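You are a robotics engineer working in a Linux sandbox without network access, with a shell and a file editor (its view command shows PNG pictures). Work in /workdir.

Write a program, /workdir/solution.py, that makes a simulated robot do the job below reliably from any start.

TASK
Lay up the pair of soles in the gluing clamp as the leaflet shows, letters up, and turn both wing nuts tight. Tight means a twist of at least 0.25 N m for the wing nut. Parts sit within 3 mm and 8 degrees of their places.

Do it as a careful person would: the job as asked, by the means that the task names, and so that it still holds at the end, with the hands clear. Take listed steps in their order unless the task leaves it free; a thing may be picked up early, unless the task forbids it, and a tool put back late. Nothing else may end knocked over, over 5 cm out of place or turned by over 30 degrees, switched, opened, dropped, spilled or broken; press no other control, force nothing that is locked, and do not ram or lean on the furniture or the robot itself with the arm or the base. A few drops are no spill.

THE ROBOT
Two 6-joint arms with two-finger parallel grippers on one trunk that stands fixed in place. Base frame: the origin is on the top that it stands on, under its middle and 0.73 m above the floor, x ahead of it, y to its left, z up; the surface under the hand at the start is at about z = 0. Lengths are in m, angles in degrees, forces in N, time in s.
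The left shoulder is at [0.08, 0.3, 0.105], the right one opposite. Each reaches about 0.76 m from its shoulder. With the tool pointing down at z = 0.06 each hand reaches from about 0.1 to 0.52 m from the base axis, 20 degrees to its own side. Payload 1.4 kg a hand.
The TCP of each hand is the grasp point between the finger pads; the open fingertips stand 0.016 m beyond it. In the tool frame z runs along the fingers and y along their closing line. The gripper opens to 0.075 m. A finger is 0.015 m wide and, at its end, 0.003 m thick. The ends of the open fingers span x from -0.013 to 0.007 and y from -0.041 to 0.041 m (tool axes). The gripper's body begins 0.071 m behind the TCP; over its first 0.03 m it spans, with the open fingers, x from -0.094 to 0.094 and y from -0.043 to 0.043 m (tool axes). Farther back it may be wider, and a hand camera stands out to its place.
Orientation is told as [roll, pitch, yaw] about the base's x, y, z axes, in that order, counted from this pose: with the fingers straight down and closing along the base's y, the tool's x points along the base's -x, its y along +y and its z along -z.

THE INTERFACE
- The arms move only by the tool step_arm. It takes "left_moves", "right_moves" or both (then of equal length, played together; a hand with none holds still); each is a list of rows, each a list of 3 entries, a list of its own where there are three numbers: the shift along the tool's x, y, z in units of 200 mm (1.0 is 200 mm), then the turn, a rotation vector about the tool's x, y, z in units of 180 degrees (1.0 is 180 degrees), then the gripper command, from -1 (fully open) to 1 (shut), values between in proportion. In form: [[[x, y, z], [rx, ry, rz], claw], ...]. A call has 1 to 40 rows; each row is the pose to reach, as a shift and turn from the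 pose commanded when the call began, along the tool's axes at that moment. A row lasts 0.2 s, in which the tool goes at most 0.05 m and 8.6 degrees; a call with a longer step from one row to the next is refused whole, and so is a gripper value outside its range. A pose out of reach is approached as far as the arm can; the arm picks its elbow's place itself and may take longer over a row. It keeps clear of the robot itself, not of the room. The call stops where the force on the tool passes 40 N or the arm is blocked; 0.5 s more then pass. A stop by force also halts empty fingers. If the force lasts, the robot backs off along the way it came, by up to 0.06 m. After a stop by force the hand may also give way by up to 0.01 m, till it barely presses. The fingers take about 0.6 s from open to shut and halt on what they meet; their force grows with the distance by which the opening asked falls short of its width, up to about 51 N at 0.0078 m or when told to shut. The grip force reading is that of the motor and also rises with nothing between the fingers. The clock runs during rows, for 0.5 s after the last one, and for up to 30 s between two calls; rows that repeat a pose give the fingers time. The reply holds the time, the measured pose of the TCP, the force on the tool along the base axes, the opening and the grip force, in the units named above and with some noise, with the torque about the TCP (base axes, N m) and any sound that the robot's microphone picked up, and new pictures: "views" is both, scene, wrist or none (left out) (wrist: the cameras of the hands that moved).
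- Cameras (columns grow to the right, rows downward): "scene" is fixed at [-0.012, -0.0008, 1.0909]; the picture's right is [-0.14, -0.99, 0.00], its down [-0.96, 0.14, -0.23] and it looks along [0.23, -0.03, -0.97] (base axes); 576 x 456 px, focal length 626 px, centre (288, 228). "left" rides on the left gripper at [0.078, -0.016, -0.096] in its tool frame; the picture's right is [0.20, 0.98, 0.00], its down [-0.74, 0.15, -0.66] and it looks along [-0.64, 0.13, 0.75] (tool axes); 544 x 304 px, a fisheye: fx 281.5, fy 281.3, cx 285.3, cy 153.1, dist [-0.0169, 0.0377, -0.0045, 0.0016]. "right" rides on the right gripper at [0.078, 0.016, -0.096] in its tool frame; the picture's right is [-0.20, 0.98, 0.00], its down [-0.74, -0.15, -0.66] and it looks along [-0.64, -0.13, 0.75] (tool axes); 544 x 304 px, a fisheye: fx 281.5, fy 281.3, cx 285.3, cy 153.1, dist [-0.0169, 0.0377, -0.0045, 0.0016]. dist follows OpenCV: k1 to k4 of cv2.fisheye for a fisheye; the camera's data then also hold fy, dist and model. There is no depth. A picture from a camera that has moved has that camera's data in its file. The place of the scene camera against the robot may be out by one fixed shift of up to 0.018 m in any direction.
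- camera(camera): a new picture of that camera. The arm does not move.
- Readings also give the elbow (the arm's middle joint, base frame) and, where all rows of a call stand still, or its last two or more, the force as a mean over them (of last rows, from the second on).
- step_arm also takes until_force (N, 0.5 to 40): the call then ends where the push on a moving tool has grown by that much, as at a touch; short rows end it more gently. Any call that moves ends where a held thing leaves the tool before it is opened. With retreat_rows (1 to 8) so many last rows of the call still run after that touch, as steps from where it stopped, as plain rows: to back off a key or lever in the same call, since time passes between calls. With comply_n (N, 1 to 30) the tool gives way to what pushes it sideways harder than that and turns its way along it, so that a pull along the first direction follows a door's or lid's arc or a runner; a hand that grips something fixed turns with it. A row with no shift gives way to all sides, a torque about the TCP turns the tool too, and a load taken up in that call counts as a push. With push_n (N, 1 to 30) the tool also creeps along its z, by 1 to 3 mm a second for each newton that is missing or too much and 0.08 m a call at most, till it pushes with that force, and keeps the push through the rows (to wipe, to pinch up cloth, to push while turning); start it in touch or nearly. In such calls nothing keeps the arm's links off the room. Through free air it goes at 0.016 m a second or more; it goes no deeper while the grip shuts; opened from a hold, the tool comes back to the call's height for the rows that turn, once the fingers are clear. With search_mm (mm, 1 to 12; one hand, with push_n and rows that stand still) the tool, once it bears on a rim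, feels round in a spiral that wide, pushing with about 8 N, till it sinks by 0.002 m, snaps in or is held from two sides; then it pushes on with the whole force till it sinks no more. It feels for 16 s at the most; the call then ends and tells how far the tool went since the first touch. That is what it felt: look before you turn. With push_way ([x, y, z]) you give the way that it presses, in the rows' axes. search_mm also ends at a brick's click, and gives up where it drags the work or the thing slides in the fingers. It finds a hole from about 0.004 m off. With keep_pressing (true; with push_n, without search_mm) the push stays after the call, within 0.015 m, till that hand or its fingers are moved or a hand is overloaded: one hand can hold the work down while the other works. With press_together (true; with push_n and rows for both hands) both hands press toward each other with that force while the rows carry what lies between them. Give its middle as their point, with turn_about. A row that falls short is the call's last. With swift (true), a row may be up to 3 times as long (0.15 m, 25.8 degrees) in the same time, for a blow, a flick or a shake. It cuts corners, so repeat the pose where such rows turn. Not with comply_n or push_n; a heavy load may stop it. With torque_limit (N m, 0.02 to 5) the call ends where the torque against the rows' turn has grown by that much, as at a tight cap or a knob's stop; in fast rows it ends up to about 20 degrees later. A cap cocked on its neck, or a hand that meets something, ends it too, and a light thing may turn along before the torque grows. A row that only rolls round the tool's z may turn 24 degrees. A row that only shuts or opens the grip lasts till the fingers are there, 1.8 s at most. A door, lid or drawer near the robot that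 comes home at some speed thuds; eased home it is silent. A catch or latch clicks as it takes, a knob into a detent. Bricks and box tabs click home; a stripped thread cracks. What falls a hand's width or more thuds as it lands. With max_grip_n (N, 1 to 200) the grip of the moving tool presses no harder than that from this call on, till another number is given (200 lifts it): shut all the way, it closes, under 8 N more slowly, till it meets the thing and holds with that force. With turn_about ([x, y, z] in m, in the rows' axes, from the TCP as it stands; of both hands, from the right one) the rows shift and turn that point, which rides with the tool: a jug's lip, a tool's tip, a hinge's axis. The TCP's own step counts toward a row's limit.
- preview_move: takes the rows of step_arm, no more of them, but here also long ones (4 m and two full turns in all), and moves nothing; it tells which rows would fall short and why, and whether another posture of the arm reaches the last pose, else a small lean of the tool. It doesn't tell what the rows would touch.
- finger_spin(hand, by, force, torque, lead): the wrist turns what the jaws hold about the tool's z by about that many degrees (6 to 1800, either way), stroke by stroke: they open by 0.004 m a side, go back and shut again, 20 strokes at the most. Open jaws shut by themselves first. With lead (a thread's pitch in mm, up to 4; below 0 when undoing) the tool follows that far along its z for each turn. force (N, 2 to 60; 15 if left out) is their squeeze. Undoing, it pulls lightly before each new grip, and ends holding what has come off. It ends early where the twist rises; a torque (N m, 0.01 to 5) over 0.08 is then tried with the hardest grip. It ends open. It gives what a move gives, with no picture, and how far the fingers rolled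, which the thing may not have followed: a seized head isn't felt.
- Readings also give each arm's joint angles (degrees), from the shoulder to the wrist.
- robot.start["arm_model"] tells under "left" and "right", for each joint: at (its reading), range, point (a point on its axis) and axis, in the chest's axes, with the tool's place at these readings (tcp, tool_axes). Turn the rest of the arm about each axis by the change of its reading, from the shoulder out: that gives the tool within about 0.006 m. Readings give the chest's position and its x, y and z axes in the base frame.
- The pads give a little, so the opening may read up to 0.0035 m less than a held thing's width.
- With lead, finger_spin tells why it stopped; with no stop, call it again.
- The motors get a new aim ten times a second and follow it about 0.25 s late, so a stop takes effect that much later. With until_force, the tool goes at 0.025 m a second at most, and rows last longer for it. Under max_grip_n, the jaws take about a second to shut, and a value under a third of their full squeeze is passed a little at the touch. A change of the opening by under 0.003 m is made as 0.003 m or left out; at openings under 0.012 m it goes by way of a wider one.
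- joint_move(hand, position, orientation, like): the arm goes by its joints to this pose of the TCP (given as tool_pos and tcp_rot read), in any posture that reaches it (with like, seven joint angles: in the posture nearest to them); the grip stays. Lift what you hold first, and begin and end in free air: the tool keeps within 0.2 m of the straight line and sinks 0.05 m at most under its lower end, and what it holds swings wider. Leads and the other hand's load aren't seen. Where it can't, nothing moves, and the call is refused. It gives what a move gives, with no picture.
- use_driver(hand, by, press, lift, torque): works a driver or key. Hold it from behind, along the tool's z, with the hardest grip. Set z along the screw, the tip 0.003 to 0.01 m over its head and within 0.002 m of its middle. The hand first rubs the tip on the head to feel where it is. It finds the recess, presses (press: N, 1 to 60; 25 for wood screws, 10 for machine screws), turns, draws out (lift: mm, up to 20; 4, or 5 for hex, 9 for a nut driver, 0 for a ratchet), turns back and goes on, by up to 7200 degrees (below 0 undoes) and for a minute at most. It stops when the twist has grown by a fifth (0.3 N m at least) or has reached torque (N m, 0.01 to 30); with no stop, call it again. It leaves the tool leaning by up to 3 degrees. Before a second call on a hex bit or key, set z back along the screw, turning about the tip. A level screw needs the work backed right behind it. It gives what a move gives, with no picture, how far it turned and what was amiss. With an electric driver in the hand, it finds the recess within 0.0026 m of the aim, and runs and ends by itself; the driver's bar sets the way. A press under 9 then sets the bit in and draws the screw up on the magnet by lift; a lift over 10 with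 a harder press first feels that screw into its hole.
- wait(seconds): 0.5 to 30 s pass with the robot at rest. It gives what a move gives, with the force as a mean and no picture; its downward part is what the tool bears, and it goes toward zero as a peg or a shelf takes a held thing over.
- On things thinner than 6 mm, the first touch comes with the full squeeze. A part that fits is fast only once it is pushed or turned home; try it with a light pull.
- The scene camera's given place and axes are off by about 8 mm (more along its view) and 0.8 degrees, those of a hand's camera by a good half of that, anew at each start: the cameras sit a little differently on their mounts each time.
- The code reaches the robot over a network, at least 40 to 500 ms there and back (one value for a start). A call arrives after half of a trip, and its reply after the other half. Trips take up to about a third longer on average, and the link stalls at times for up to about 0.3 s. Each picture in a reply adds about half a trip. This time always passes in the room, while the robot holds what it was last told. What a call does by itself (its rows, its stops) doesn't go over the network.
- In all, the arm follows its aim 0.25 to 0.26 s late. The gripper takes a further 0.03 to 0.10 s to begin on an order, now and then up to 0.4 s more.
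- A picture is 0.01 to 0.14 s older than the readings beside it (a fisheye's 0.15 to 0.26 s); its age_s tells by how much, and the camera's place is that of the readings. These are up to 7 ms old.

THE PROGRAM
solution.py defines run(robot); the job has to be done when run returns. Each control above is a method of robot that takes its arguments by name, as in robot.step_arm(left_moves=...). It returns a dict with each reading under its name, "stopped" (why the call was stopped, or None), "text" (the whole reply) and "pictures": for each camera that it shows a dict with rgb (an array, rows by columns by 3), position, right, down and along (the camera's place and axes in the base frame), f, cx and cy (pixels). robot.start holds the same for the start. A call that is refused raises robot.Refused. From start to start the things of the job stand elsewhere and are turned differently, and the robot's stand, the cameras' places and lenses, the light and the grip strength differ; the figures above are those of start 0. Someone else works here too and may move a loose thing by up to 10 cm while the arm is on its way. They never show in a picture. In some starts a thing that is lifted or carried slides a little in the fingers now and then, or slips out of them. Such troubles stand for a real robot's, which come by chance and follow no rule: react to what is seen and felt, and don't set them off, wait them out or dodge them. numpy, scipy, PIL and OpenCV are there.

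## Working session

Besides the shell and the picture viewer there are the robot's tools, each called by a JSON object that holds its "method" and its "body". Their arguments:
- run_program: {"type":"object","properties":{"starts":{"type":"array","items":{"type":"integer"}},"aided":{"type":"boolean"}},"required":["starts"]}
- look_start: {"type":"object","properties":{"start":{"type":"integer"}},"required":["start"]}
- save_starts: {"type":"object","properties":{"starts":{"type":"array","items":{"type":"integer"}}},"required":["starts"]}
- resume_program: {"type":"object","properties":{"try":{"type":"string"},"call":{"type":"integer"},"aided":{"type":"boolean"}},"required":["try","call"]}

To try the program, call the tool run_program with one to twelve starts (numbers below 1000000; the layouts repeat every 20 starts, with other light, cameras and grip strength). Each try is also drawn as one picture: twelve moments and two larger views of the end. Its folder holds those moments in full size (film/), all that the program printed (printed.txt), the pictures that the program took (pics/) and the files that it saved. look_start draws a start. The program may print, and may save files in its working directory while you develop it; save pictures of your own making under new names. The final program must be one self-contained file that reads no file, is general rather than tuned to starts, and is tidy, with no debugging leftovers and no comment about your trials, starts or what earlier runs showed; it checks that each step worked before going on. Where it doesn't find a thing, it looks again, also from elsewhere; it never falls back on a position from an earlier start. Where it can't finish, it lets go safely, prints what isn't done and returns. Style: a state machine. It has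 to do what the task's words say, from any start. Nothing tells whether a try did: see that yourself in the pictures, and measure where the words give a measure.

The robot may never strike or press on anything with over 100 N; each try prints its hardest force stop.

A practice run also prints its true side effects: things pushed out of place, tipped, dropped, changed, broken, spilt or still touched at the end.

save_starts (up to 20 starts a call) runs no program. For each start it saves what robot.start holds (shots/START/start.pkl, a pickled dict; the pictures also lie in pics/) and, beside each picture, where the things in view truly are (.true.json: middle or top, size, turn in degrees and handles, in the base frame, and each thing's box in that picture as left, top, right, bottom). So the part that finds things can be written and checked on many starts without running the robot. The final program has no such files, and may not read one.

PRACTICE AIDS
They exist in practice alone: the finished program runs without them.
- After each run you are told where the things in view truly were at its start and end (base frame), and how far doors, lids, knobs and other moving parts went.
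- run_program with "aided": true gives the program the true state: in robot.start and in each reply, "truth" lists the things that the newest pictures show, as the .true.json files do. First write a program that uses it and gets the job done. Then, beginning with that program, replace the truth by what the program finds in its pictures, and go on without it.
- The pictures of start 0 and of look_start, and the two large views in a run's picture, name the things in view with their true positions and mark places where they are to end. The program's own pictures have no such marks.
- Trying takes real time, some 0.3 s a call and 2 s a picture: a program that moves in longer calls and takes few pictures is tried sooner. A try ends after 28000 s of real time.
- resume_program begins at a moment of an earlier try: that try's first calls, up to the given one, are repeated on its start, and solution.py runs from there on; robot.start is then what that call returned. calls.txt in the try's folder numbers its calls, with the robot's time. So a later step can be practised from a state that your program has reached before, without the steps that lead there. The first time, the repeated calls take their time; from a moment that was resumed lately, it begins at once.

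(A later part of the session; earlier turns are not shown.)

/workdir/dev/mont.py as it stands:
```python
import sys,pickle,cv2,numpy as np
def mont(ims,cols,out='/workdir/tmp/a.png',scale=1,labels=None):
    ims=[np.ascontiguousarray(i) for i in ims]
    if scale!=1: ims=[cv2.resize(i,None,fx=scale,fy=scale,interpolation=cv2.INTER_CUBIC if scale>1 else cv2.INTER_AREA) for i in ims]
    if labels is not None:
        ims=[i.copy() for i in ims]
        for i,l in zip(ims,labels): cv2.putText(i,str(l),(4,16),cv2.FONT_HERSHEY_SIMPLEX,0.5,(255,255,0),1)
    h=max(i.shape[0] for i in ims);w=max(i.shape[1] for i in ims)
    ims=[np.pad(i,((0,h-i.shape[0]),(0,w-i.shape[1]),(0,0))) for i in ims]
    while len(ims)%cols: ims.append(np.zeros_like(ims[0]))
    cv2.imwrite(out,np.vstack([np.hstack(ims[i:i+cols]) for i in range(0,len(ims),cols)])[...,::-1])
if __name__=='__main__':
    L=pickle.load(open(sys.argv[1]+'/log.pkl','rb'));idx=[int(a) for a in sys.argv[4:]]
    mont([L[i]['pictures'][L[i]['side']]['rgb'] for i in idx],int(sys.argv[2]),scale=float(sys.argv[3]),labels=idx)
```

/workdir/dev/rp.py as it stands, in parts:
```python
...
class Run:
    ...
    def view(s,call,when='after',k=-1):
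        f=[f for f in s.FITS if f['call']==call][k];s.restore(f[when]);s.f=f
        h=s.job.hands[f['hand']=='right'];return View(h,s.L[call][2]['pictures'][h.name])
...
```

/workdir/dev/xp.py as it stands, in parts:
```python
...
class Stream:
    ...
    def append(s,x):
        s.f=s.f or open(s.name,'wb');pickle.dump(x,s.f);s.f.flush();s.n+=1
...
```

{"method": "run_program", "body": {"starts": [500,501,502,503,506,507,508,509,513,514,516,517]}}

```text
start 500: the program ran to its end; ended at 1854 s after 806 calls; force stops 0; side effects: none; picture: runs/039_start500/film.png
truly, at the start (base frame, m): steel clamp bed middle [0.188, -0.064, 0.049], turned -84.0 degrees; black left outsole middle [0.241, 0.108, 0.021], turned -3.0 degrees; white left midsole middle [0.241, -0.242, 0.022], turned 2.0 degrees; pink left footbed middle [0.241, 0.206, 0.021], turned -2.0 degrees; left wooden pressure pad middle [0.421, 0.248, 0.019], turned -84.0 degrees; black right outsole middle [0.241, -0.435, 0.021], turned 3.0 degrees; white right midsole middle [0.241, 0.307, 0.022], turned -2.0 degrees; pink right footbed middle [0.241, -0.337, 0.021], turned 2.0 degrees; right wooden pressure pad middle [0.43, -0.373, 0.019], turned -26.0 degrees; red clamp bar middle [0.43, 0.039, 0.015], turned -90.0 degrees; white nylon washer middle [0.381, 0.0, 0.014], turned -99.0 degrees; red clamp bar middle [0.43, -0.171, 0.015], turned -90.0 degrees; white nylon washer middle [0.378, -0.055, 0.014], turned -81.0 degrees; wing nut middle [0.357, 0.109, 0.019], turned -176.0 degrees; wing nut middle [0.371, -0.229, 0.019], turned 96.0 degrees; clamp leaflet middle [0.56, -0.08, 0.133], turned -90.0 degrees
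truly, at the end (base frame, m): steel clamp bed middle [0.188, -0.064, 0.049], turned -84.0 degrees; black left outsole middle [0.182, -0.013, 0.022], turned 7.0 degrees; white left midsole middle [0.183, -0.013, 0.031], turned 6.0 degrees; pink left footbed middle [0.183, -0.014, 0.04], turned 6.0 degrees; left wooden pressure pad middle [0.182, -0.012, 0.052], turned 6.0 degrees; black right outsole middle [0.194, -0.115, 0.022], turned 6.0 degrees; white right midsole middle [0.193, -0.115, 0.031], turned 7.0 degrees; pink right footbed middle [0.193, -0.114, 0.039], turned 7.0 degrees; right wooden pressure pad middle [0.193, -0.114, 0.052], turned 7.0 degrees; red clamp bar middle [0.229, -0.06, 0.062], turned -84.0 degrees; white nylon washer middle [0.146, -0.069, 0.071], turned -169.0 degrees; red clamp bar middle [0.146, -0.068, 0.062], turned -84.0 degrees; white nylon washer middle [0.23, -0.061, 0.071], turned 11.0 degrees; wing nut middle [0.23, -0.06, 0.087], turned 138.0 degrees; wing nut middle [0.146, -0.069, 0.087], turned 176.0 degrees; teal work board middle [0.293, -0.066, 0.009], turned -90.0 degrees
[322] The washer slipped out of the fingers
[381] The washer slipped out of the fingers
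[445] The fingers did not close well on the washer
[490] No way found to carry the washer
[806] The soles are laid up and both wing nuts are tight

start 501: the program ran to its end; ended at 1518 s after 652 calls; force stops 0; side effects: none; picture: runs/039_start501/film.png
truly, at the start (base frame, m): steel clamp bed middle [0.293, -0.116, 0.049], turned -90.0 degrees; black left outsole middle [0.291, 0.058, 0.021], turned -3.0 degrees; white left midsole middle [0.291, -0.292, 0.022], turned 2.0 degrees; pink left footbed middle [0.291, 0.156, 0.021], turned -2.0 degrees; left wooden pressure pad middle [0.454, 0.274, 0.019], turned -63.0 degrees; black right outsole middle [0.291, -0.485, 0.021], turned 3.0 degrees; white right midsole middle [0.291, 0.257, 0.022], turned -2.0 degrees; pink right footbed middle [0.291, -0.387, 0.021], turned 2.0 degrees; right wooden pressure pad middle [0.475, -0.436, 0.019], turned 7.0 degrees; red clamp bar middle [0.48, -0.011, 0.015], turned -90.0 degrees; white nylon washer middle [0.431, -0.081, 0.014], turned -90.0 degrees; red clamp bar middle [0.48, -0.221, 0.015], turned -90.0 degrees; white nylon washer middle [0.392, 0.082, 0.014], turned 155.0 degrees; wing nut middle [0.431, 0.004, 0.022], turned -90.0 degrees; wing nut middle [0.404, -0.12, 0.018], turned 179.0 degrees; teal work board middle [0.343, -0.116, 0.009], turned -90.0 degrees
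truly, at the end (base frame, m): steel clamp bed middle [0.293, -0.117, 0.049], turned -90.0 degrees; black left outsole middle [0.292, -0.065, 0.022], turned 0.0 degrees; white left midsole middle [0.292, -0.066, 0.031], turned -2.0 degrees; pink left footbed middle [0.294, -0.065, 0.04], turned 0.0 degrees; left wooden pressure pad middle [0.293, -0.064, 0.052], turned 0.0 degrees; black right outsole middle [0.291, -0.169, 0.022], turned -1.0 degrees; white right midsole middle [0.292, -0.169, 0.031], turned 0.0 degrees; pink right footbed middle [0.292, -0.168, 0.039], turned 0.0 degrees; right wooden pressure pad middle [0.293, -0.168, 0.052], turned 0.0 degrees; red clamp bar middle [0.335, -0.116, 0.062], turned -90.0 degrees; white nylon washer middle [0.335, -0.118, 0.071], turned 100.0 degrees; red clamp bar middle [0.251, -0.117, 0.062], turned -90.0 degrees; wing nut middle [0.251, -0.116, 0.087], turned -22.0 degrees; wing nut middle [0.335, -0.117, 0.087], turned 110.0 degrees; teal work board middle [0.343, -0.116, 0.009], turned -90.0 degrees
[389] The nut slipped out of the fingers
[527] The nut slipped out of the fingers
[652] The soles are laid up and both wing nuts are tight

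start 502: the program ran to its end; ended at 1492 s after 790 calls; force stops 0; side effects: none; picture: runs/039_start502/film.png
truly, at the start (base frame, m): steel clamp bed middle [0.293, -0.116, 0.049], turned -90.0 degrees; black left outsole middle [0.291, 0.058, 0.021], turned -3.0 degrees; white left midsole middle [0.291, -0.292, 0.022], turned 2.0 degrees; pink left footbed middle [0.291, 0.156, 0.021], turned -2.0 degrees; left wooden pressure pad middle [0.452, 0.212, 0.019], turned 90.0 degrees; black right outsole middle [0.291, -0.485, 0.021], turned 3.0 degrees; white right midsole middle [0.291, 0.257, 0.022], turned -2.0 degrees; pink right footbed middle [0.291, -0.387, 0.021], turned 2.0 degrees; right wooden pressure pad middle [0.479, -0.507, 0.019], turned 161.0 degrees; red clamp bar middle [0.48, -0.011, 0.015], turned -90.0 degrees; white nylon washer middle [0.431, -0.081, 0.014], turned -90.0 degrees; red clamp bar middle [0.48, -0.221, 0.015], turned -90.0 degrees; white nylon washer middle [0.431, -0.151, 0.014], turned -90.0 degrees; wing nut middle [0.41, 0.069, 0.019], turned 78.0 degrees; wing nut middle [0.431, -0.236, 0.022], turned -90.0 degrees; teal work board middle [0.343, -0.116, 0.009], turned -90.0 degrees
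truly, at the end (base frame, m): steel clamp bed middle [0.293, -0.117, 0.049], turned -90.0 degrees; black left outsole middle [0.293, -0.065, 0.022], turned 1.0 degrees; white left midsole middle [0.292, -0.064, 0.031], turned 1.0 degrees; pink left footbed middle [0.295, -0.066, 0.04], turned 1.0 degrees; left wooden pressure pad middle [0.294, -0.065, 0.052], turned 0.0 degrees; black right outsole middle [0.291, -0.169, 0.022], turned 0.0 degrees; white right midsole middle [0.293, -0.167, 0.031], turned -1.0 degrees; pink right footbed middle [0.293, -0.168, 0.039], turned -1.0 degrees; right wooden pressure pad middle [0.294, -0.168, 0.052], turned 0.0 degrees; red clamp bar middle [0.335, -0.116, 0.062], turned -90.0 degrees; white nylon washer middle [0.251, -0.116, 0.071], turned -45.0 degrees; red clamp bar middle [0.252, -0.117, 0.062], turned -90.0 degrees; white nylon washer middle [0.335, -0.117, 0.071], turned 96.0 degrees; wing nut middle [0.251, -0.117, 0.087], turned -29.0 degrees; wing nut middle [0.335, -0.117, 0.087], turned 114.0 degrees; teal work board middle [0.343, -0.116, 0.009], turned -90.0 degrees
[323] The bar slipped out of the fingers
[425] The washer slipped out of the fingers
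[443] The fingers did not close well on the washer
[454] No way found to carry the washer
[551] The nut slipped out of the fingers
[670] The nut slipped out of the fingers
[790] The soles are laid up and both wing nuts are tight

start 503: the program ran to its end; ended at 1713 s after 763 calls; force stops 0; side effects: none; picture: runs/039_start503/film.png
truly, at the start (base frame, m): steel clamp bed middle [0.243, -0.066, 0.049], turned -90.0 degrees; black left outsole middle [0.241, 0.108, 0.021], turned -3.0 degrees; white left midsole middle [0.241, -0.242, 0.022], turned 2.0 degrees; pink left footbed middle [0.241, 0.206, 0.021], turned -2.0 degrees; left wooden pressure pad middle [0.416, 0.287, 0.019], turned 143.0 degrees; black right outsole middle [0.241, -0.435, 0.021], turned 3.0 degrees; white right midsole middle [0.241, 0.307, 0.022], turned -2.0 degrees; pink right footbed middle [0.241, -0.337, 0.021], turned 2.0 degrees; right wooden pressure pad middle [0.414, -0.393, 0.019], turned -45.0 degrees; red clamp bar middle [0.43, 0.039, 0.015], turned -90.0 degrees; white nylon washer middle [0.381, -0.031, 0.014], turned -90.0 degrees; red clamp bar middle [0.43, -0.171, 0.015], turned -90.0 degrees; white nylon washer middle [0.381, -0.101, 0.014], turned -90.0 degrees; wing nut middle [0.352, 0.145, 0.019], turned 70.0 degrees; wing nut middle [0.365, -0.156, 0.019], turned 113.0 degrees; clamp leaflet middle [0.56, -0.08, 0.133], turned -90.0 degrees
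truly, at the end (base frame, m): steel clamp bed middle [0.243, -0.067, 0.049], turned -90.0 degrees; black left outsole middle [0.243, -0.015, 0.022], turned 0.0 degrees; white left midsole middle [0.242, -0.015, 0.031], turned 0.0 degrees; pink left footbed middle [0.244, -0.016, 0.04], turned 0.0 degrees; left wooden pressure pad middle [0.244, -0.015, 0.052], turned -1.0 degrees; black right outsole middle [0.242, -0.118, 0.022], turned 0.0 degrees; white right midsole middle [0.242, -0.118, 0.031], turned 0.0 degrees; pink right footbed middle [0.243, -0.117, 0.039], turned 0.0 degrees; right wooden pressure pad middle [0.243, -0.117, 0.052], turned 0.0 degrees; red clamp bar middle [0.285, -0.067, 0.062], turned -90.0 degrees; white nylon washer middle [0.201, -0.066, 0.071], turned 55.0 degrees; red clamp bar middle [0.201, -0.066, 0.062], turned -90.0 degrees; white nylon washer middle [0.285, -0.068, 0.071], turned 67.0 degrees; wing nut middle [0.201, -0.067, 0.087], turned -16.0 degrees; wing nut middle [0.285, -0.067, 0.087], turned -45.0 degrees; teal work board middle [0.293, -0.066, 0.009], turned -90.0 degrees
[307] The bar slipped out of the fingers
[378] The washer slipped out of the fingers
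[470] The nut slipped out of the fingers
[481] No way found to carry the nut
[626] The nut slipped out of the fingers
[763] The soles are laid up and both wing nuts are tight

start 506: the program ran to its end; ended at 1546 s after 791 calls; force stops 0; side effects: none; picture: runs/039_start506/film.png
truly, at the start (base frame, m): steel clamp bed middle [0.243, -0.066, 0.049], turned -90.0 degrees; black left outsole middle [0.241, 0.108, 0.021], turned -3.0 degrees; white left midsole middle [0.241, -0.242, 0.022], turned 2.0 degrees; pink left footbed middle [0.241, 0.206, 0.021], turned -2.0 degrees; left wooden pressure pad middle [0.415, 0.291, 0.019], turned -110.0 degrees; black right outsole middle [0.241, -0.435, 0.021], turned 3.0 degrees; white right midsole middle [0.241, 0.307, 0.022], turned -2.0 degrees; pink right footbed middle [0.241, -0.337, 0.021], turned 2.0 degrees; right wooden pressure pad middle [0.389, -0.426, 0.019], turned -90.0 degrees; red clamp bar middle [0.43, 0.039, 0.015], turned -90.0 degrees; white nylon washer middle [0.374, 0.124, 0.014], turned -145.0 degrees; red clamp bar middle [0.43, -0.171, 0.015], turned -90.0 degrees; white nylon washer middle [0.366, -0.282, 0.014], turned 88.0 degrees; wing nut middle [0.381, 0.054, 0.022], turned -90.0 degrees; wing nut middle [0.374, -0.231, 0.019], turned 88.0 degrees; clamp leaflet middle [0.56, -0.08, 0.133], turned -90.0 degrees
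truly, at the end (base frame, m): steel clamp bed middle [0.243, -0.066, 0.049], turned -90.0 degrees; black left outsole middle [0.243, -0.014, 0.022], turned 1.0 degrees; white left midsole middle [0.243, -0.013, 0.031], turned 0.0 degrees; pink left footbed middle [0.243, -0.014, 0.04], turned 1.0 degrees; left wooden pressure pad middle [0.244, -0.014, 0.052], turned 0.0 degrees; black right outsole middle [0.242, -0.117, 0.022], turned 0.0 degrees; white right midsole middle [0.242, -0.117, 0.031], turned -1.0 degrees; pink right footbed middle [0.242, -0.117, 0.039], turned 0.0 degrees; right wooden pressure pad middle [0.243, -0.117, 0.052], turned 1.0 degrees; red clamp bar middle [0.285, -0.065, 0.062], turned -90.0 degrees; white nylon washer middle [0.285, -0.066, 0.071], turned -117.0 degrees; red clamp bar middle [0.202, -0.065, 0.062], turned -90.0 degrees; white nylon washer middle [0.201, -0.065, 0.071], turned 6.0 degrees; wing nut middle [0.285, -0.066, 0.087], turned 124.0 degrees; wing nut middle [0.201, -0.065, 0.087], turned 171.0 degrees; teal work board middle [0.293, -0.066, 0.009], turned -90.0 degrees
[214] The right footbed lies out of place
[301] The bar slipped out of the fingers
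[362] The bar slipped out of the fingers
[419] The washer slipped out of the fingers
[651] The nut slipped out of the fingers
[658] No way found to carry the nut
[791] The soles are laid up and both wing nuts are tight

start 507: the program ran to its end; ended at 1099 s after 574 calls; force stops 0; side effects: none; picture: runs/039_start507/film.png
truly, at the start (base frame, m): steel clamp bed middle [0.293, -0.116, 0.049], turned -90.0 degrees; black left outsole middle [0.291, 0.058, 0.021], turned -3.0 degrees; white left midsole middle [0.291, -0.292, 0.022], turned 2.0 degrees; pink left footbed middle [0.291, 0.156, 0.021], turned -2.0 degrees; left wooden pressure pad middle [0.469, 0.253, 0.019], turned 112.0 degrees; black right outsole middle [0.291, -0.485, 0.021], turned 3.0 degrees; white right midsole middle [0.291, 0.257, 0.022], turned -2.0 degrees; pink right footbed middle [0.291, -0.387, 0.021], turned 2.0 degrees; right wooden pressure pad middle [0.47, -0.487, 0.019], turned 105.0 degrees; red clamp bar middle [0.48, -0.011, 0.015], turned -90.0 degrees; white nylon washer middle [0.422, -0.038, 0.014], turned -74.0 degrees; red clamp bar middle [0.48, -0.221, 0.015], turned -90.0 degrees; white nylon washer middle [0.431, -0.151, 0.014], turned -90.0 degrees; wing nut middle [0.418, 0.053, 0.019], turned -74.0 degrees; wing nut middle [0.431, -0.236, 0.022], turned -90.0 degrees; teal work board middle [0.343, -0.116, 0.009], turned -90.0 degrees
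truly, at the end (base frame, m): steel clamp bed middle [0.293, -0.116, 0.049], turned -90.0 degrees; black left outsole middle [0.293, -0.065, 0.022], turned 1.0 degrees; white left midsole middle [0.293, -0.064, 0.031], turned 0.0 degrees; pink left footbed middle [0.293, -0.065, 0.04], turned 1.0 degrees; left wooden pressure pad middle [0.293, -0.064, 0.052], turned 0.0 degrees; black right outsole middle [0.294, -0.167, 0.022], turned -1.0 degrees; white right midsole middle [0.293, -0.167, 0.031], turned -1.0 degrees; pink right footbed middle [0.293, -0.167, 0.04], turned 0.0 degrees; right wooden pressure pad middle [0.294, -0.168, 0.052], turned 0.0 degrees; red clamp bar middle [0.251, -0.115, 0.063], turned -90.0 degrees; white nylon washer middle [0.334, -0.116, 0.072], turned 112.0 degrees; red clamp bar middle [0.335, -0.116, 0.063], turned -90.0 degrees; white nylon washer middle [0.289, -0.116, 0.022], turned 45.0 degrees; wing nut middle [0.418, 0.055, 0.018], turned -74.0 degrees; wing nut middle [0.343, -0.254, 0.022], turned -79.0 degrees; teal work board middle [0.343, -0.116, 0.009], turned -90.0 degrees
[236] The left pad did not go down into its place
[249] The left pad did not go down into its place
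[337] The bar slipped out of the fingers
[419] The washer slipped out of the fingers
[491] The washer was not found; looking again
[572] No way found to carry the washer
[574] Not done: heel washer, toe nut, heel nut

start 508: the program ran to its end; ended at 1342 s after 695 calls; force stops 0; side effects: none; picture: runs/039_start508/film.png
truly, at the start (base frame, m): steel clamp bed middle [0.293, -0.116, 0.049], turned -90.0 degrees; black left outsole middle [0.291, 0.058, 0.021], turned -3.0 degrees; white left midsole middle [0.291, -0.292, 0.022], turned 2.0 degrees; pink left footbed middle [0.291, 0.156, 0.021], turned -2.0 degrees; left wooden pressure pad middle [0.452, 0.212, 0.019], turned 90.0 degrees; black right outsole middle [0.291, -0.485, 0.021], turned 3.0 degrees; white right midsole middle [0.291, 0.257, 0.022], turned -2.0 degrees; pink right footbed middle [0.291, -0.387, 0.021], turned 2.0 degrees; right wooden pressure pad middle [0.455, -0.466, 0.019], turned -101.0 degrees; red clamp bar middle [0.48, -0.011, 0.015], turned -90.0 degrees; white nylon washer middle [0.417, -0.049, 0.014], turned 40.0 degrees; red clamp bar middle [0.48, -0.221, 0.015], turned -90.0 degrees; white nylon washer middle [0.409, -0.115, 0.014], turned 83.0 degrees; wing nut middle [0.431, 0.004, 0.022], turned -90.0 degrees; wing nut middle [0.421, -0.281, 0.019], turned -50.0 degrees; teal work board middle [0.343, -0.116, 0.009], turned -90.0 degrees
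truly, at the end (base frame, m): steel clamp bed middle [0.293, -0.117, 0.049], turned -90.0 degrees; black left outsole middle [0.293, -0.065, 0.022], turned 1.0 degrees; white left midsole middle [0.292, -0.065, 0.03], turned 0.0 degrees; pink left footbed middle [0.294, -0.066, 0.039], turned 1.0 degrees; left wooden pressure pad middle [0.294, -0.064, 0.052], turned -1.0 degrees; black right outsole middle [0.291, -0.168, 0.022], turned 0.0 degrees; white right midsole middle [0.292, -0.167, 0.03], turned 0.0 degrees; pink right footbed middle [0.292, -0.167, 0.039], turned 0.0 degrees; right wooden pressure pad middle [0.292, -0.167, 0.052], turned 0.0 degrees; red clamp bar middle [0.335, -0.117, 0.062], turned -91.0 degrees; white nylon washer middle [0.25, -0.116, 0.071], turned -15.0 degrees; red clamp bar middle [0.251, -0.116, 0.062], turned 89.0 degrees; white nylon washer middle [0.335, -0.117, 0.071], turned 9.0 degrees; wing nut middle [0.335, -0.117, 0.087], turned -75.0 degrees; wing nut middle [0.251, -0.116, 0.087], turned -177.0 degrees; teal work board middle [0.343, -0.116, 0.009], turned -90.0 degrees
[275] The bar slipped out of the fingers
[328] The bar slipped out of the fingers
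[572] The nut slipped out of the fingers
[695] The soles are laid up and both wing nuts are tight

start 509: the program ran to its end; ended at 1483 s after 634 calls; force stops 0; side effects: none; picture: runs/039_start509/film.png
truly, at the start (base frame, m): steel clamp bed middle [0.254, -0.082, 0.049], turned 2.0 degrees; black left outsole middle [0.291, 0.058, 0.021], turned -3.0 degrees; white left midsole middle [0.291, -0.292, 0.022], turned 2.0 degrees; pink left footbed middle [0.291, 0.156, 0.021], turned -2.0 degrees; left wooden pressure pad middle [0.476, 0.233, 0.019], turned 164.0 degrees; black right outsole middle [0.291, -0.485, 0.021], turned 3.0 degrees; white right midsole middle [0.291, 0.257, 0.022], turned -2.0 degrees; pink right footbed middle [0.291, -0.387, 0.021], turned 2.0 degrees; right wooden pressure pad middle [0.492, -0.479, 0.019], turned 179.0 degrees; red clamp bar middle [0.48, -0.011, 0.015], turned -90.0 degrees; white nylon washer middle [0.431, -0.081, 0.014], turned -90.0 degrees; red clamp bar middle [0.48, -0.221, 0.015], turned -90.0 degrees; white nylon washer middle [0.431, -0.151, 0.014], turned -90.0 degrees; wing nut middle [0.431, 0.004, 0.022], turned -90.0 degrees; wing nut middle [0.431, -0.236, 0.022], turned -90.0 degrees; teal work board middle [0.343, -0.116, 0.009], turned -90.0 degrees
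truly, at the end (base frame, m): steel clamp bed middle [0.254, -0.082, 0.049], turned 2.0 degrees; black left outsole middle [0.202, -0.085, 0.022], turned 92.0 degrees; white left midsole middle [0.201, -0.084, 0.031], turned 92.0 degrees; pink left footbed middle [0.203, -0.084, 0.04], turned 92.0 degrees; left wooden pressure pad middle [0.202, -0.083, 0.052], turned 92.0 degrees; black right outsole middle [0.305, -0.081, 0.022], turned 92.0 degrees; white right midsole middle [0.304, -0.082, 0.031], turned 93.0 degrees; pink right footbed middle [0.304, -0.081, 0.04], turned 92.0 degrees; right wooden pressure pad middle [0.304, -0.08, 0.052], turned 92.0 degrees; red clamp bar middle [0.253, -0.04, 0.062], turned 2.0 degrees; white nylon washer middle [0.251, -0.04, 0.071], turned 110.0 degrees; red clamp bar middle [0.254, -0.123, 0.063], turned -179.0 degrees; white nylon washer middle [0.255, -0.123, 0.072], turned 100.0 degrees; wing nut middle [0.252, -0.04, 0.087], turned -134.0 degrees; wing nut middle [0.281, -0.178, 0.024], turned 152.0 degrees; teal work board middle [0.343, -0.116, 0.009], turned -90.0 degrees
[518] The nut slipped out of the fingers
[529] No way found to carry the nut
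[565] No way found to carry the nut
[598] No way found to carry the nut
[632] No way found to carry the nut
[634] Not done: heel nut

start 513: the program ran to its end; ended at 1303 s after 628 calls; force stops 0; side effects: none; picture: runs/039_start513/film.png
truly, at the start (base frame, m): steel clamp bed middle [0.293, -0.066, 0.049], turned -90.0 degrees; black left outsole middle [0.291, 0.108, 0.021], turned -3.0 degrees; white left midsole middle [0.291, -0.242, 0.022], turned 2.0 degrees; pink left footbed middle [0.291, 0.206, 0.021], turned -2.0 degrees; left wooden pressure pad middle [0.465, 0.301, 0.019], turned 52.0 degrees; black right outsole middle [0.291, -0.435, 0.021], turned 3.0 degrees; white right midsole middle [0.291, 0.307, 0.022], turned -2.0 degrees; pink right footbed middle [0.291, -0.337, 0.021], turned 2.0 degrees; right wooden pressure pad middle [0.477, -0.344, 0.019], turned 177.0 degrees; red clamp bar middle [0.48, 0.039, 0.015], turned -90.0 degrees; white nylon washer middle [0.406, -0.081, 0.014], turned -162.0 degrees; red clamp bar middle [0.48, -0.171, 0.015], turned -90.0 degrees; white nylon washer middle [0.419, -0.236, 0.014], turned 16.0 degrees; wing nut middle [0.431, 0.054, 0.022], turned -90.0 degrees; wing nut middle [0.431, -0.186, 0.022], turned -90.0 degrees; teal work board middle [0.343, -0.066, 0.009], turned -90.0 degrees
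truly, at the end (base frame, m): steel clamp bed middle [0.293, -0.066, 0.049], turned -90.0 degrees; white left midsole middle [0.292, -0.014, 0.031], turned 0.0 degrees; pink left footbed middle [0.293, -0.015, 0.04], turned 1.0 degrees; left wooden pressure pad middle [0.294, -0.014, 0.052], turned -1.0 degrees; black right outsole middle [0.292, -0.117, 0.022], turned 0.0 degrees; white right midsole middle [0.292, -0.118, 0.031], turned 0.0 degrees; pink right footbed middle [0.292, -0.117, 0.039], turned 0.0 degrees; right wooden pressure pad middle [0.293, -0.118, 0.052], turned 0.0 degrees; red clamp bar middle [0.335, -0.067, 0.062], turned -90.0 degrees; white nylon washer middle [0.334, -0.066, 0.071], turned -44.0 degrees; red clamp bar middle [0.252, -0.066, 0.062], turned -90.0 degrees; white nylon washer middle [0.25, -0.066, 0.071], turned 50.0 degrees; wing nut middle [0.335, -0.067, 0.087], turned 129.0 degrees; wing nut middle [0.251, -0.066, 0.087], turned 164.0 degrees; teal work board middle [0.343, -0.066, 0.009], turned -90.0 degrees
[389] The nut slipped out of the fingers
[509] The nut slipped out of the fingers
[628] The soles are laid up and both wing nuts are tight

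start 514: the program ran to its end; ended at 1336 s after 587 calls; force stops 0; side effects: none; picture: runs/039_start514/film.png
truly, at the start (base frame, m): steel clamp bed middle [0.293, -0.016, 0.049], turned -90.0 degrees; black left outsole middle [0.291, 0.158, 0.021], turned -3.0 degrees; white left midsole middle [0.291, -0.192, 0.022], turned 2.0 degrees; pink left footbed middle [0.291, 0.256, 0.021], turned -2.0 degrees; left wooden pressure pad middle [0.452, 0.312, 0.019], turned 90.0 degrees; black right outsole middle [0.291, -0.385, 0.021], turned 3.0 degrees; white right midsole middle [0.291, 0.357, 0.022], turned -2.0 degrees; pink right footbed middle [0.291, -0.287, 0.021], turned 2.0 degrees; right wooden pressure pad middle [0.438, -0.318, 0.019], turned -86.0 degrees; red clamp bar middle [0.48, 0.089, 0.015], turned -90.0 degrees; white nylon washer middle [0.431, 0.019, 0.014], turned -90.0 degrees; red clamp bar middle [0.48, -0.121, 0.015], turned -90.0 degrees; white nylon washer middle [0.414, 0.089, 0.014], turned -111.0 degrees; wing nut middle [0.414, 0.192, 0.019], turned 95.0 degrees; wing nut middle [0.431, -0.136, 0.022], turned -90.0 degrees; teal work board middle [0.343, -0.016, 0.009], turned -90.0 degrees
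truly, at the end (base frame, m): steel clamp bed middle [0.293, -0.016, 0.049], turned -90.0 degrees; black left outsole middle [0.292, 0.036, 0.022], turned 1.0 degrees; white left midsole middle [0.292, 0.035, 0.031], turned 0.0 degrees; pink left footbed middle [0.292, 0.035, 0.04], turned 0.0 degrees; left wooden pressure pad middle [0.293, 0.036, 0.052], turned 0.0 degrees; black right outsole middle [0.292, -0.068, 0.022], turned -1.0 degrees; white right midsole middle [0.292, -0.067, 0.031], turned 0.0 degrees; pink right footbed middle [0.293, -0.067, 0.04], turned 0.0 degrees; right wooden pressure pad middle [0.293, -0.068, 0.052], turned 0.0 degrees; red clamp bar middle [0.334, -0.016, 0.063], turned -90.0 degrees; white nylon washer middle [0.335, -0.017, 0.072], turned -95.0 degrees; red clamp bar middle [0.251, -0.017, 0.063], turned 91.0 degrees; white nylon washer middle [0.368, 0.06, 0.022], turned -102.0 degrees; wing nut middle [0.414, 0.194, 0.018], turned 95.0 degrees; wing nut middle [0.431, -0.136, 0.022], turned -90.0 degrees
[256] The bar slipped out of the fingers
[339] The washer slipped out of the fingers
[398] The washer slipped out of the fingers
[477] The fingers did not close well on the washer
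[521] The washer was not found; looking again
[574] The fingers did not close well on the washer
[587] Not done: heel washer, toe nut, heel nut

start 516: the program ran to its end; ended at 1338 s after 665 calls; force stops 0; side effects: none; picture: runs/039_start516/film.png
truly, at the start (base frame, m): steel clamp bed middle [0.293, -0.116, 0.049], turned -90.0 degrees; black left outsole middle [0.291, 0.058, 0.021], turned -3.0 degrees; white left midsole middle [0.291, -0.292, 0.022], turned 2.0 degrees; pink left footbed middle [0.291, 0.156, 0.021], turned -2.0 degrees; left wooden pressure pad middle [0.452, 0.212, 0.019], turned 90.0 degrees; black right outsole middle [0.291, -0.485, 0.021], turned 3.0 degrees; white right midsole middle [0.291, 0.257, 0.022], turned -2.0 degrees; pink right footbed middle [0.291, -0.387, 0.021], turned 2.0 degrees; right wooden pressure pad middle [0.452, -0.444, 0.019], turned -90.0 degrees; red clamp bar middle [0.48, -0.011, 0.015], turned -90.0 degrees; white nylon washer middle [0.405, -0.174, 0.014], turned -90.0 degrees; red clamp bar middle [0.48, -0.221, 0.015], turned -90.0 degrees; white nylon washer middle [0.402, 0.092, 0.014], turned -40.0 degrees; wing nut middle [0.414, -0.053, 0.019], turned 47.0 degrees; wing nut middle [0.428, -0.233, 0.019], turned 89.0 degrees; teal work board middle [0.343, -0.116, 0.009], turned -90.0 degrees
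truly, at the end (base frame, m): steel clamp bed middle [0.293, -0.117, 0.049], turned -90.0 degrees; black left outsole middle [0.291, -0.065, 0.022], turned 0.0 degrees; white left midsole middle [0.292, -0.065, 0.031], turned 0.0 degrees; pink left footbed middle [0.293, -0.065, 0.04], turned 1.0 degrees; left wooden pressure pad middle [0.294, -0.065, 0.052], turned -1.0 degrees; black right outsole middle [0.291, -0.169, 0.022], turned -1.0 degrees; white right midsole middle [0.292, -0.168, 0.031], turned 0.0 degrees; pink right footbed middle [0.292, -0.167, 0.039], turned 0.0 degrees; right wooden pressure pad middle [0.292, -0.167, 0.052], turned 0.0 degrees; red clamp bar middle [0.251, -0.116, 0.062], turned -91.0 degrees; white nylon washer middle [0.334, -0.117, 0.071], turned 96.0 degrees; red clamp bar middle [0.334, -0.118, 0.062], turned -91.0 degrees; white nylon washer middle [0.25, -0.116, 0.071], turned 67.0 degrees; wing nut middle [0.335, -0.117, 0.087], turned -45.0 degrees; wing nut middle [0.251, -0.117, 0.087], turned 145.0 degrees; teal work board middle [0.343, -0.116, 0.009], turned -90.0 degrees
[302] The bar slipped out of the fingers
[353] The washer slipped out of the fingers
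[665] The soles are laid up and both wing nuts are tight

start 517: the program ran to its end; ended at 1405 s after 676 calls; force stops 0; side effects: none; picture: runs/039_start517/film.png
truly, at the start (base frame, m): steel clamp bed middle [0.243, -0.066, 0.049], turned -90.0 degrees; black left outsole middle [0.241, 0.108, 0.021], turned -3.0 degrees; white left midsole middle [0.241, -0.242, 0.022], turned 2.0 degrees; pink left footbed middle [0.241, 0.206, 0.021], turned -2.0 degrees; left wooden pressure pad middle [0.42, 0.298, 0.019], turned 88.0 degrees; black right outsole middle [0.241, -0.435, 0.021], turned 3.0 degrees; white right midsole middle [0.241, 0.307, 0.022], turned -2.0 degrees; pink right footbed middle [0.241, -0.337, 0.021], turned 2.0 degrees; right wooden pressure pad middle [0.402, -0.394, 0.019], turned -90.0 degrees; red clamp bar middle [0.43, 0.039, 0.015], turned -90.0 degrees; white nylon washer middle [0.374, -0.044, 0.014], turned 11.0 degrees; red clamp bar middle [0.43, -0.171, 0.015], turned -90.0 degrees; white nylon washer middle [0.375, -0.103, 0.014], turned 51.0 degrees; wing nut middle [0.381, 0.054, 0.022], turned -90.0 degrees; wing nut middle [0.381, -0.186, 0.022], turned -90.0 degrees; clamp leaflet middle [0.56, -0.08, 0.133], turned -90.0 degrees
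truly, at the end (base frame, m): steel clamp bed middle [0.243, -0.067, 0.049], turned -90.0 degrees; black left outsole middle [0.245, -0.016, 0.022], turned 1.0 degrees; white left midsole middle [0.243, -0.015, 0.031], turned 0.0 degrees; pink left footbed middle [0.245, -0.016, 0.04], turned 0.0 degrees; left wooden pressure pad middle [0.245, -0.015, 0.052], turned 0.0 degrees; black right outsole middle [0.242, -0.117, 0.022], turned 0.0 degrees; white right midsole middle [0.242, -0.117, 0.031], turned 0.0 degrees; pink right footbed middle [0.243, -0.117, 0.039], turned -1.0 degrees; right wooden pressure pad middle [0.243, -0.118, 0.052], turned 0.0 degrees; red clamp bar middle [0.286, -0.067, 0.062], turned -90.0 degrees; white nylon washer middle [0.285, -0.068, 0.071], turned -136.0 degrees; red clamp bar middle [0.202, -0.066, 0.062], turned -91.0 degrees; white nylon washer middle [0.202, -0.066, 0.071], turned -178.0 degrees; wing nut middle [0.285, -0.067, 0.087], turned -56.0 degrees; wing nut middle [0.201, -0.066, 0.087], turned -4.0 degrees; teal work board middle [0.293, -0.066, 0.009], turned -90.0 degrees
[277] The bar slipped out of the fingers
[401] The washer slipped out of the fingers
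[676] The soles are laid up and both wing nuts are tight
```

```bash
cd /workdir/runs; for s in 507 509 514; do echo == $s; n=$(grep -n DROP 039_start$s/trace.txt | tail -1 | cut -d: -f1); tail -n +$n 039_start$s/trace.txt | grep -v "fit bed" | cut -c1-130 | head -42; done
```

```text
== 507
[419] DROP washer at bed [ 36. -12.  88.]
[419] carry -> dropped
[419] ## The washer slipped out of the fingers
[421] dropped -> search
[430]    cand washer q0.60 (336.3 -257.5 3.2 | yaw -121.1 tilt 15.3)
[430]    cand washer q0.55 (336.6 -258.9 15.6 | yaw -118.3 tilt 89.9)
[430]    cand washer q0.58 (330.4 -256.5 19.9 | yaw 85.8 tilt 39.3)
[430]    cand washer q0.69 (340.9 -255.6 4.7 | yaw 123.7 tilt 12.2)
[430]    cand washer q0.69 (335.1 -263.1 17.2 | yaw 141.8 tilt 48.4)
[430] search -> survey
[464] survey: bed (283.0 -114.6 10.3 | yaw 0.0 tilt 0.2) board (332.5 -114.5 -0.2 | yaw 0.0 tilt 0.2) 
     washer LOST 
     washer (412.8 -36.8 9.2 | yaw -94.8 tilt 0.1) 
     nut (332.6 -252.6 9.8 | yaw -77.3 tilt 0.0) 
     nut (420.2 60.1 16.9 | yaw -74.8 tilt 91.1)
[464] survey -> plan
[464] leg right final grasp (-0.0 -0.0 18.0 | yaw 30.0 tilt 0.0) to (325.2 -114.5 68.2 | yaw 90.0 tilt 0.2)
[466]  fit washer q0.88 n59 d1.0mm 0.5deg (412.4 -35.8 9.0 | yaw -95.3 tilt 0.1)
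[468]  fit washer q0.94 n64 d0.5mm 0.2deg (412.6 -36.2 8.9 | yaw -95.4 tilt 0.1)
[473]  fit washer q0.80 n44 d0.6mm 1.6deg (413.4 -36.7 26.4 | yaw -95.5 tilt 1.7)
[473] grip width 20.9 inhand (0.2 0.1 17.3 | yaw 30.1 tilt 1.6)
[475]  fit washer q0.33 n40 d0.0mm 0.0deg seat(1.0 1.6 31.6 | yaw -0.4 tilt 0.1)
[475]  fit washer q0.36 n39 d0.0mm 0.0deg seat(1.0 1.6 31.6 | yaw -0.4 tilt 0.1)
[477]  fit washer q0.26 n39 d0.0mm 0.0deg seat(0.8 1.6 28.4 | yaw 0.1 tilt 0.2)
[477]  fit washer q0.17 n41 d0.0mm 0.0deg seat(0.8 1.6 28.4 | yaw 0.1 tilt 0.2)
[488]  fit washer q0.58 n26 d0.5mm 0.6deg seat(-0.5 0.1 -0.7 | yaw -0.1 tilt 0.1)
[488]  fit washer q0.56 n27 d0.7mm 3.6deg seat(-0.1 0.2 -0.5 | yaw -0.1 tilt 3.0)
[491]  fit washer q0.80 n41 d0.6mm 0.0deg seat(-0.6 -0.0 -0.1 | yaw -0.1 tilt 0.0)
[491] t=854 wall 1126
[491] ## Step: heel washer
[491] ## The washer was not found; looking again
[491] plan -> survey
[525] survey: bed (283.1 -114.7 10.3 | yaw 0.0 tilt 0.3) board (332.6 -114.5 -0.2 | yaw 0.0 tilt 0.3) 
     washer (170.2 -41.7 21.5 | yaw 88.7 tilt 79.6) 
     nut (334.5 -252.4 9.9 | yaw -78.6 tilt 0.0) 
     nut (419.1 58.9 18.2 | yaw -74.2 tilt 91.0)
[525] survey -> plan
[525] leg left relay grasp (1.0 16.0 4.0 | yaw 180.0 tilt 90.0) to (189.1 11.7 23.3 | yaw 30.0 tilt 45.1)
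[528]  fit washer q0.82 n28 d0.4mm 0.9deg (170.7 -41.7 21.5 | yaw 89.4 tilt 79.7)
[530]  fit washer q0.35 n17 d0.0mm 0.0deg (170.6 -41.7 21.5 | yaw 89.4 tilt 79.7)
[530]  fit washer q0.29 n14 d0.0mm 0.0deg (170.6 -41.7 21.5 | yaw 89.4 tilt 79.7)
[530] grip width 18.9 inhand False
== 509
[518] DROP nut at bed [-39. -19. 100.]
[518] carry -> dropped
[518] ## The nut slipped out of the fingers
[520] dropped -> search
[525]    cand nut q0.69 (267.2 -168.3 19.6 | yaw -19.2 tilt 92.4)
[529]    cand nut q0.61 (225.2 48.5 20.9 | yaw -128.5 tilt 88.1)
[529]    cand nut q0.82 (250.1 -90.6 29.7 | yaw -143.7 tilt 106.0)
[529]    cand nut q0.81 (238.2 -149.8 19.9 | yaw 34.8 tilt 89.0)
[529] search -> plan
[529] ## No way found to carry the nut
[529] plan -> survey
[563] survey: bed (239.6 -82.8 10.5 | yaw 91.4 tilt 0.3) board (327.4 -117.9 -0.2 | yaw -0.7 tilt 0.1) 
     nut (163.8 -474.0 11.4 | yaw 89.4 tilt 80.5)
[563] survey -> plan
[563] leg right relay grasp (5.1 16.7 5.5 | yaw 165.0 tilt 90.0) to (179.0 -477.0 19.7 | yaw 119.3 tilt 30.1)
[565]  fit nut q0.49 n37 d8.4mm 8.4deg (165.4 -480.8 7.3 | yaw 85.5 tilt 84.2)
[565]  fit nut q0.39 n38 d0.0mm 0.0deg (163.7 -473.9 11.3 | yaw 89.4 tilt 80.6)
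[565] approach -> plan
[565] ## No way found to carry the nut
[565] plan -> survey
[598] survey: bed (239.1 -82.7 10.6 | yaw 91.3 tilt 0.3) board (327.3 -117.8 -0.2 | yaw -0.7 tilt 0.1) 
     nut (479.6 -512.2 11.3 | yaw -94.2 tilt 46.9)
[598] survey -> plan
[598] ## No way found to carry the nut
[598] plan -> survey
[632] survey: bed (238.9 -82.8 10.6 | yaw 91.3 tilt 0.3) board (327.3 -117.9 -0.2 | yaw -0.6 tilt 0.1) 
     nut (221.1 -103.0 28.8 | yaw 143.6 tilt 77.1)
[632] survey -> plan
[632] ## No way found to carry the nut
[632] plan -> survey
[632] survey: bed (238.9 -82.8 10.6 | yaw 91.3 tilt 0.3) board (327.3 -117.9 -0.2 | yaw -0.6 tilt 0.1) 
     nut (221.1 -103.0 28.8 | yaw 143.6 tilt 77.1)
[632] survey -> give_up
[632] give_up -> finish
[634] ## Not done: heel nut
[634] finish -> None
[634] wall 2065s clock 1482.5 cpu 251
== 514
[398] DROP washer at bed [75. 70. 90.]
[398] carry -> dropped
[398] ## The washer slipped out of the fingers
[400] dropped -> search
[409]    cand washer q0.69 (176.0 78.2 23.4 | yaw 90.8 tilt 89.4)
[409]    cand washer q0.76 (369.0 -73.8 51.2 | yaw 42.3 tilt 47.2)
[409]    cand washer q0.61 (178.0 120.2 29.9 | yaw 89.9 tilt 97.7)
[409]    cand washer q0.75 (229.6 -81.7 58.1 | yaw -14.7 tilt 51.8)
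[409]    cand washer q1.00 (225.6 -87.0 52.1 | yaw -30.1 tilt 50.7)
[409]    cand washer q0.61 (233.9 -101.2 55.3 | yaw 2.9 tilt 43.7)
[409] search -> plan
[409] leg right final grasp (2.4 1.4 18.8 | yaw 30.0 tilt 10.0) to (252.4 -17.8 68.5 | yaw 120.5 tilt 0.1)
[412]  fit washer q0.16 n25 d0.0mm 0.0deg (225.9 -86.6 52.1 | yaw -30.1 tilt 50.7)
[412]  fit washer q0.12 n24 d0.0mm 0.0deg (225.9 -86.6 52.1 | yaw -30.1 tilt 50.7)
[412] approach -> search
[421]    cand washer q1.00 (361.6 53.3 61.5 | yaw -20.9 tilt 25.6)
[421]    cand washer q1.00 (357.4 50.4 64.7 | yaw -38.8 tilt 23.8)
[421]    cand washer q0.70 (81.7 -212.0 12.2 | yaw -179.6 tilt 90.7)
[421]    cand washer q0.91 (355.8 46.0 66.5 | yaw 148.6 tilt 25.6)
[421] search -> plan
[421] leg left final grasp (-2.8 0.0 18.8 | yaw 0.0 tilt 10.0) to (252.4 -17.2 68.5 | yaw -149.5 tilt 0.1)
[424]  fit washer q0.24 n17 d0.0mm 0.0deg (361.6 53.3 61.5 | yaw -20.9 tilt 25.6)
[424]  fit washer q0.24 n17 d0.0mm 0.0deg (361.6 53.3 61.5 | yaw -20.9 tilt 25.6)
[424] approach -> search
[424] search -> survey
[457] survey: bed (292.6 -16.8 10.4 | yaw 0.5 tilt 0.2) board (342.0 -16.9 -0.3 | yaw 0.5 tilt 0.0) 
     washer (192.9 3.1 20.4 | yaw -92.9 tilt 75.6) 
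     nut (433.2 -135.5 9.7 | yaw 90.2 tilt 0.1) 
     nut (400.9 192.6 18.1 | yaw 96.3 tilt 88.5)
[457] survey -> plan
[457] leg left relay grasp (-5.1 16.7 4.0 | yaw 15.0 tilt 90.0) to (194.1 108.1 22.6 | yaw -29.5 tilt 45.0)
[460]  fit washer q0.00 n0 d0.0mm 0.0deg (193.0 3.1 20.4 | yaw -92.9 tilt 75.6)
[460]  fit washer q0.00 n0 d0.0mm 0.0deg (193.0 3.1 20.4 | yaw -92.9 tilt 75.6)
[460] approach -> search
[469]    cand washer q0.57 (292.2 -99.6 61.8 | yaw 7.4 tilt 39.2)
[469]    cand washer q0.88 (180.0 22.1 20.3 | yaw 88.8 tilt 78.6)
[469]    cand washer q0.60 (186.1 19.3 6.5 | yaw 88.8 tilt 78.9)
[469]    cand washer q0.59 (187.6 71.1 22.4 | yaw -86.2 tilt 102.2)
[469]    cand washer q0.88 (180.6 -36.4 20.2 | yaw 90.3 tilt 77.7)
[469]    cand washer q0.60 (186.1 -42.6 5.6 | yaw 89.3 tilt 78.1)
[469]    cand washer q0.92 (175.4 -97.9 8.4 | yaw 81.0 tilt 61.6)
[469]    cand washer q0.89 (175.7 -150.4 8.9 | yaw 86.9 tilt 61.7)
```

```bash
cd /workdir/dev; export OMP_NUM_THREADS=1 OPENBLAS_NUM_THREADS=1; cat > tmp_t.py <<'EOF'
from rp import *
from mont import mont
ims=[];lab=[]
for name,a,b in (('039_start507',422,430),('039_start509',521,529),('039_start514',401,409)):
    r=Run(name)
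    for c in range(a,b+1):
        if r.L[c][0]=='camera':
            v=r.view(c,k=0);ims.append(np.clip(v.image*1.5,0,255).astype(np.uint8));lab.append('%s %d'%(name[-3:],c))
    del r
mont(ims,4,scale=.92,labels=lab)
EOF
python3 tmp_t.py
```

```text
(no output)
```

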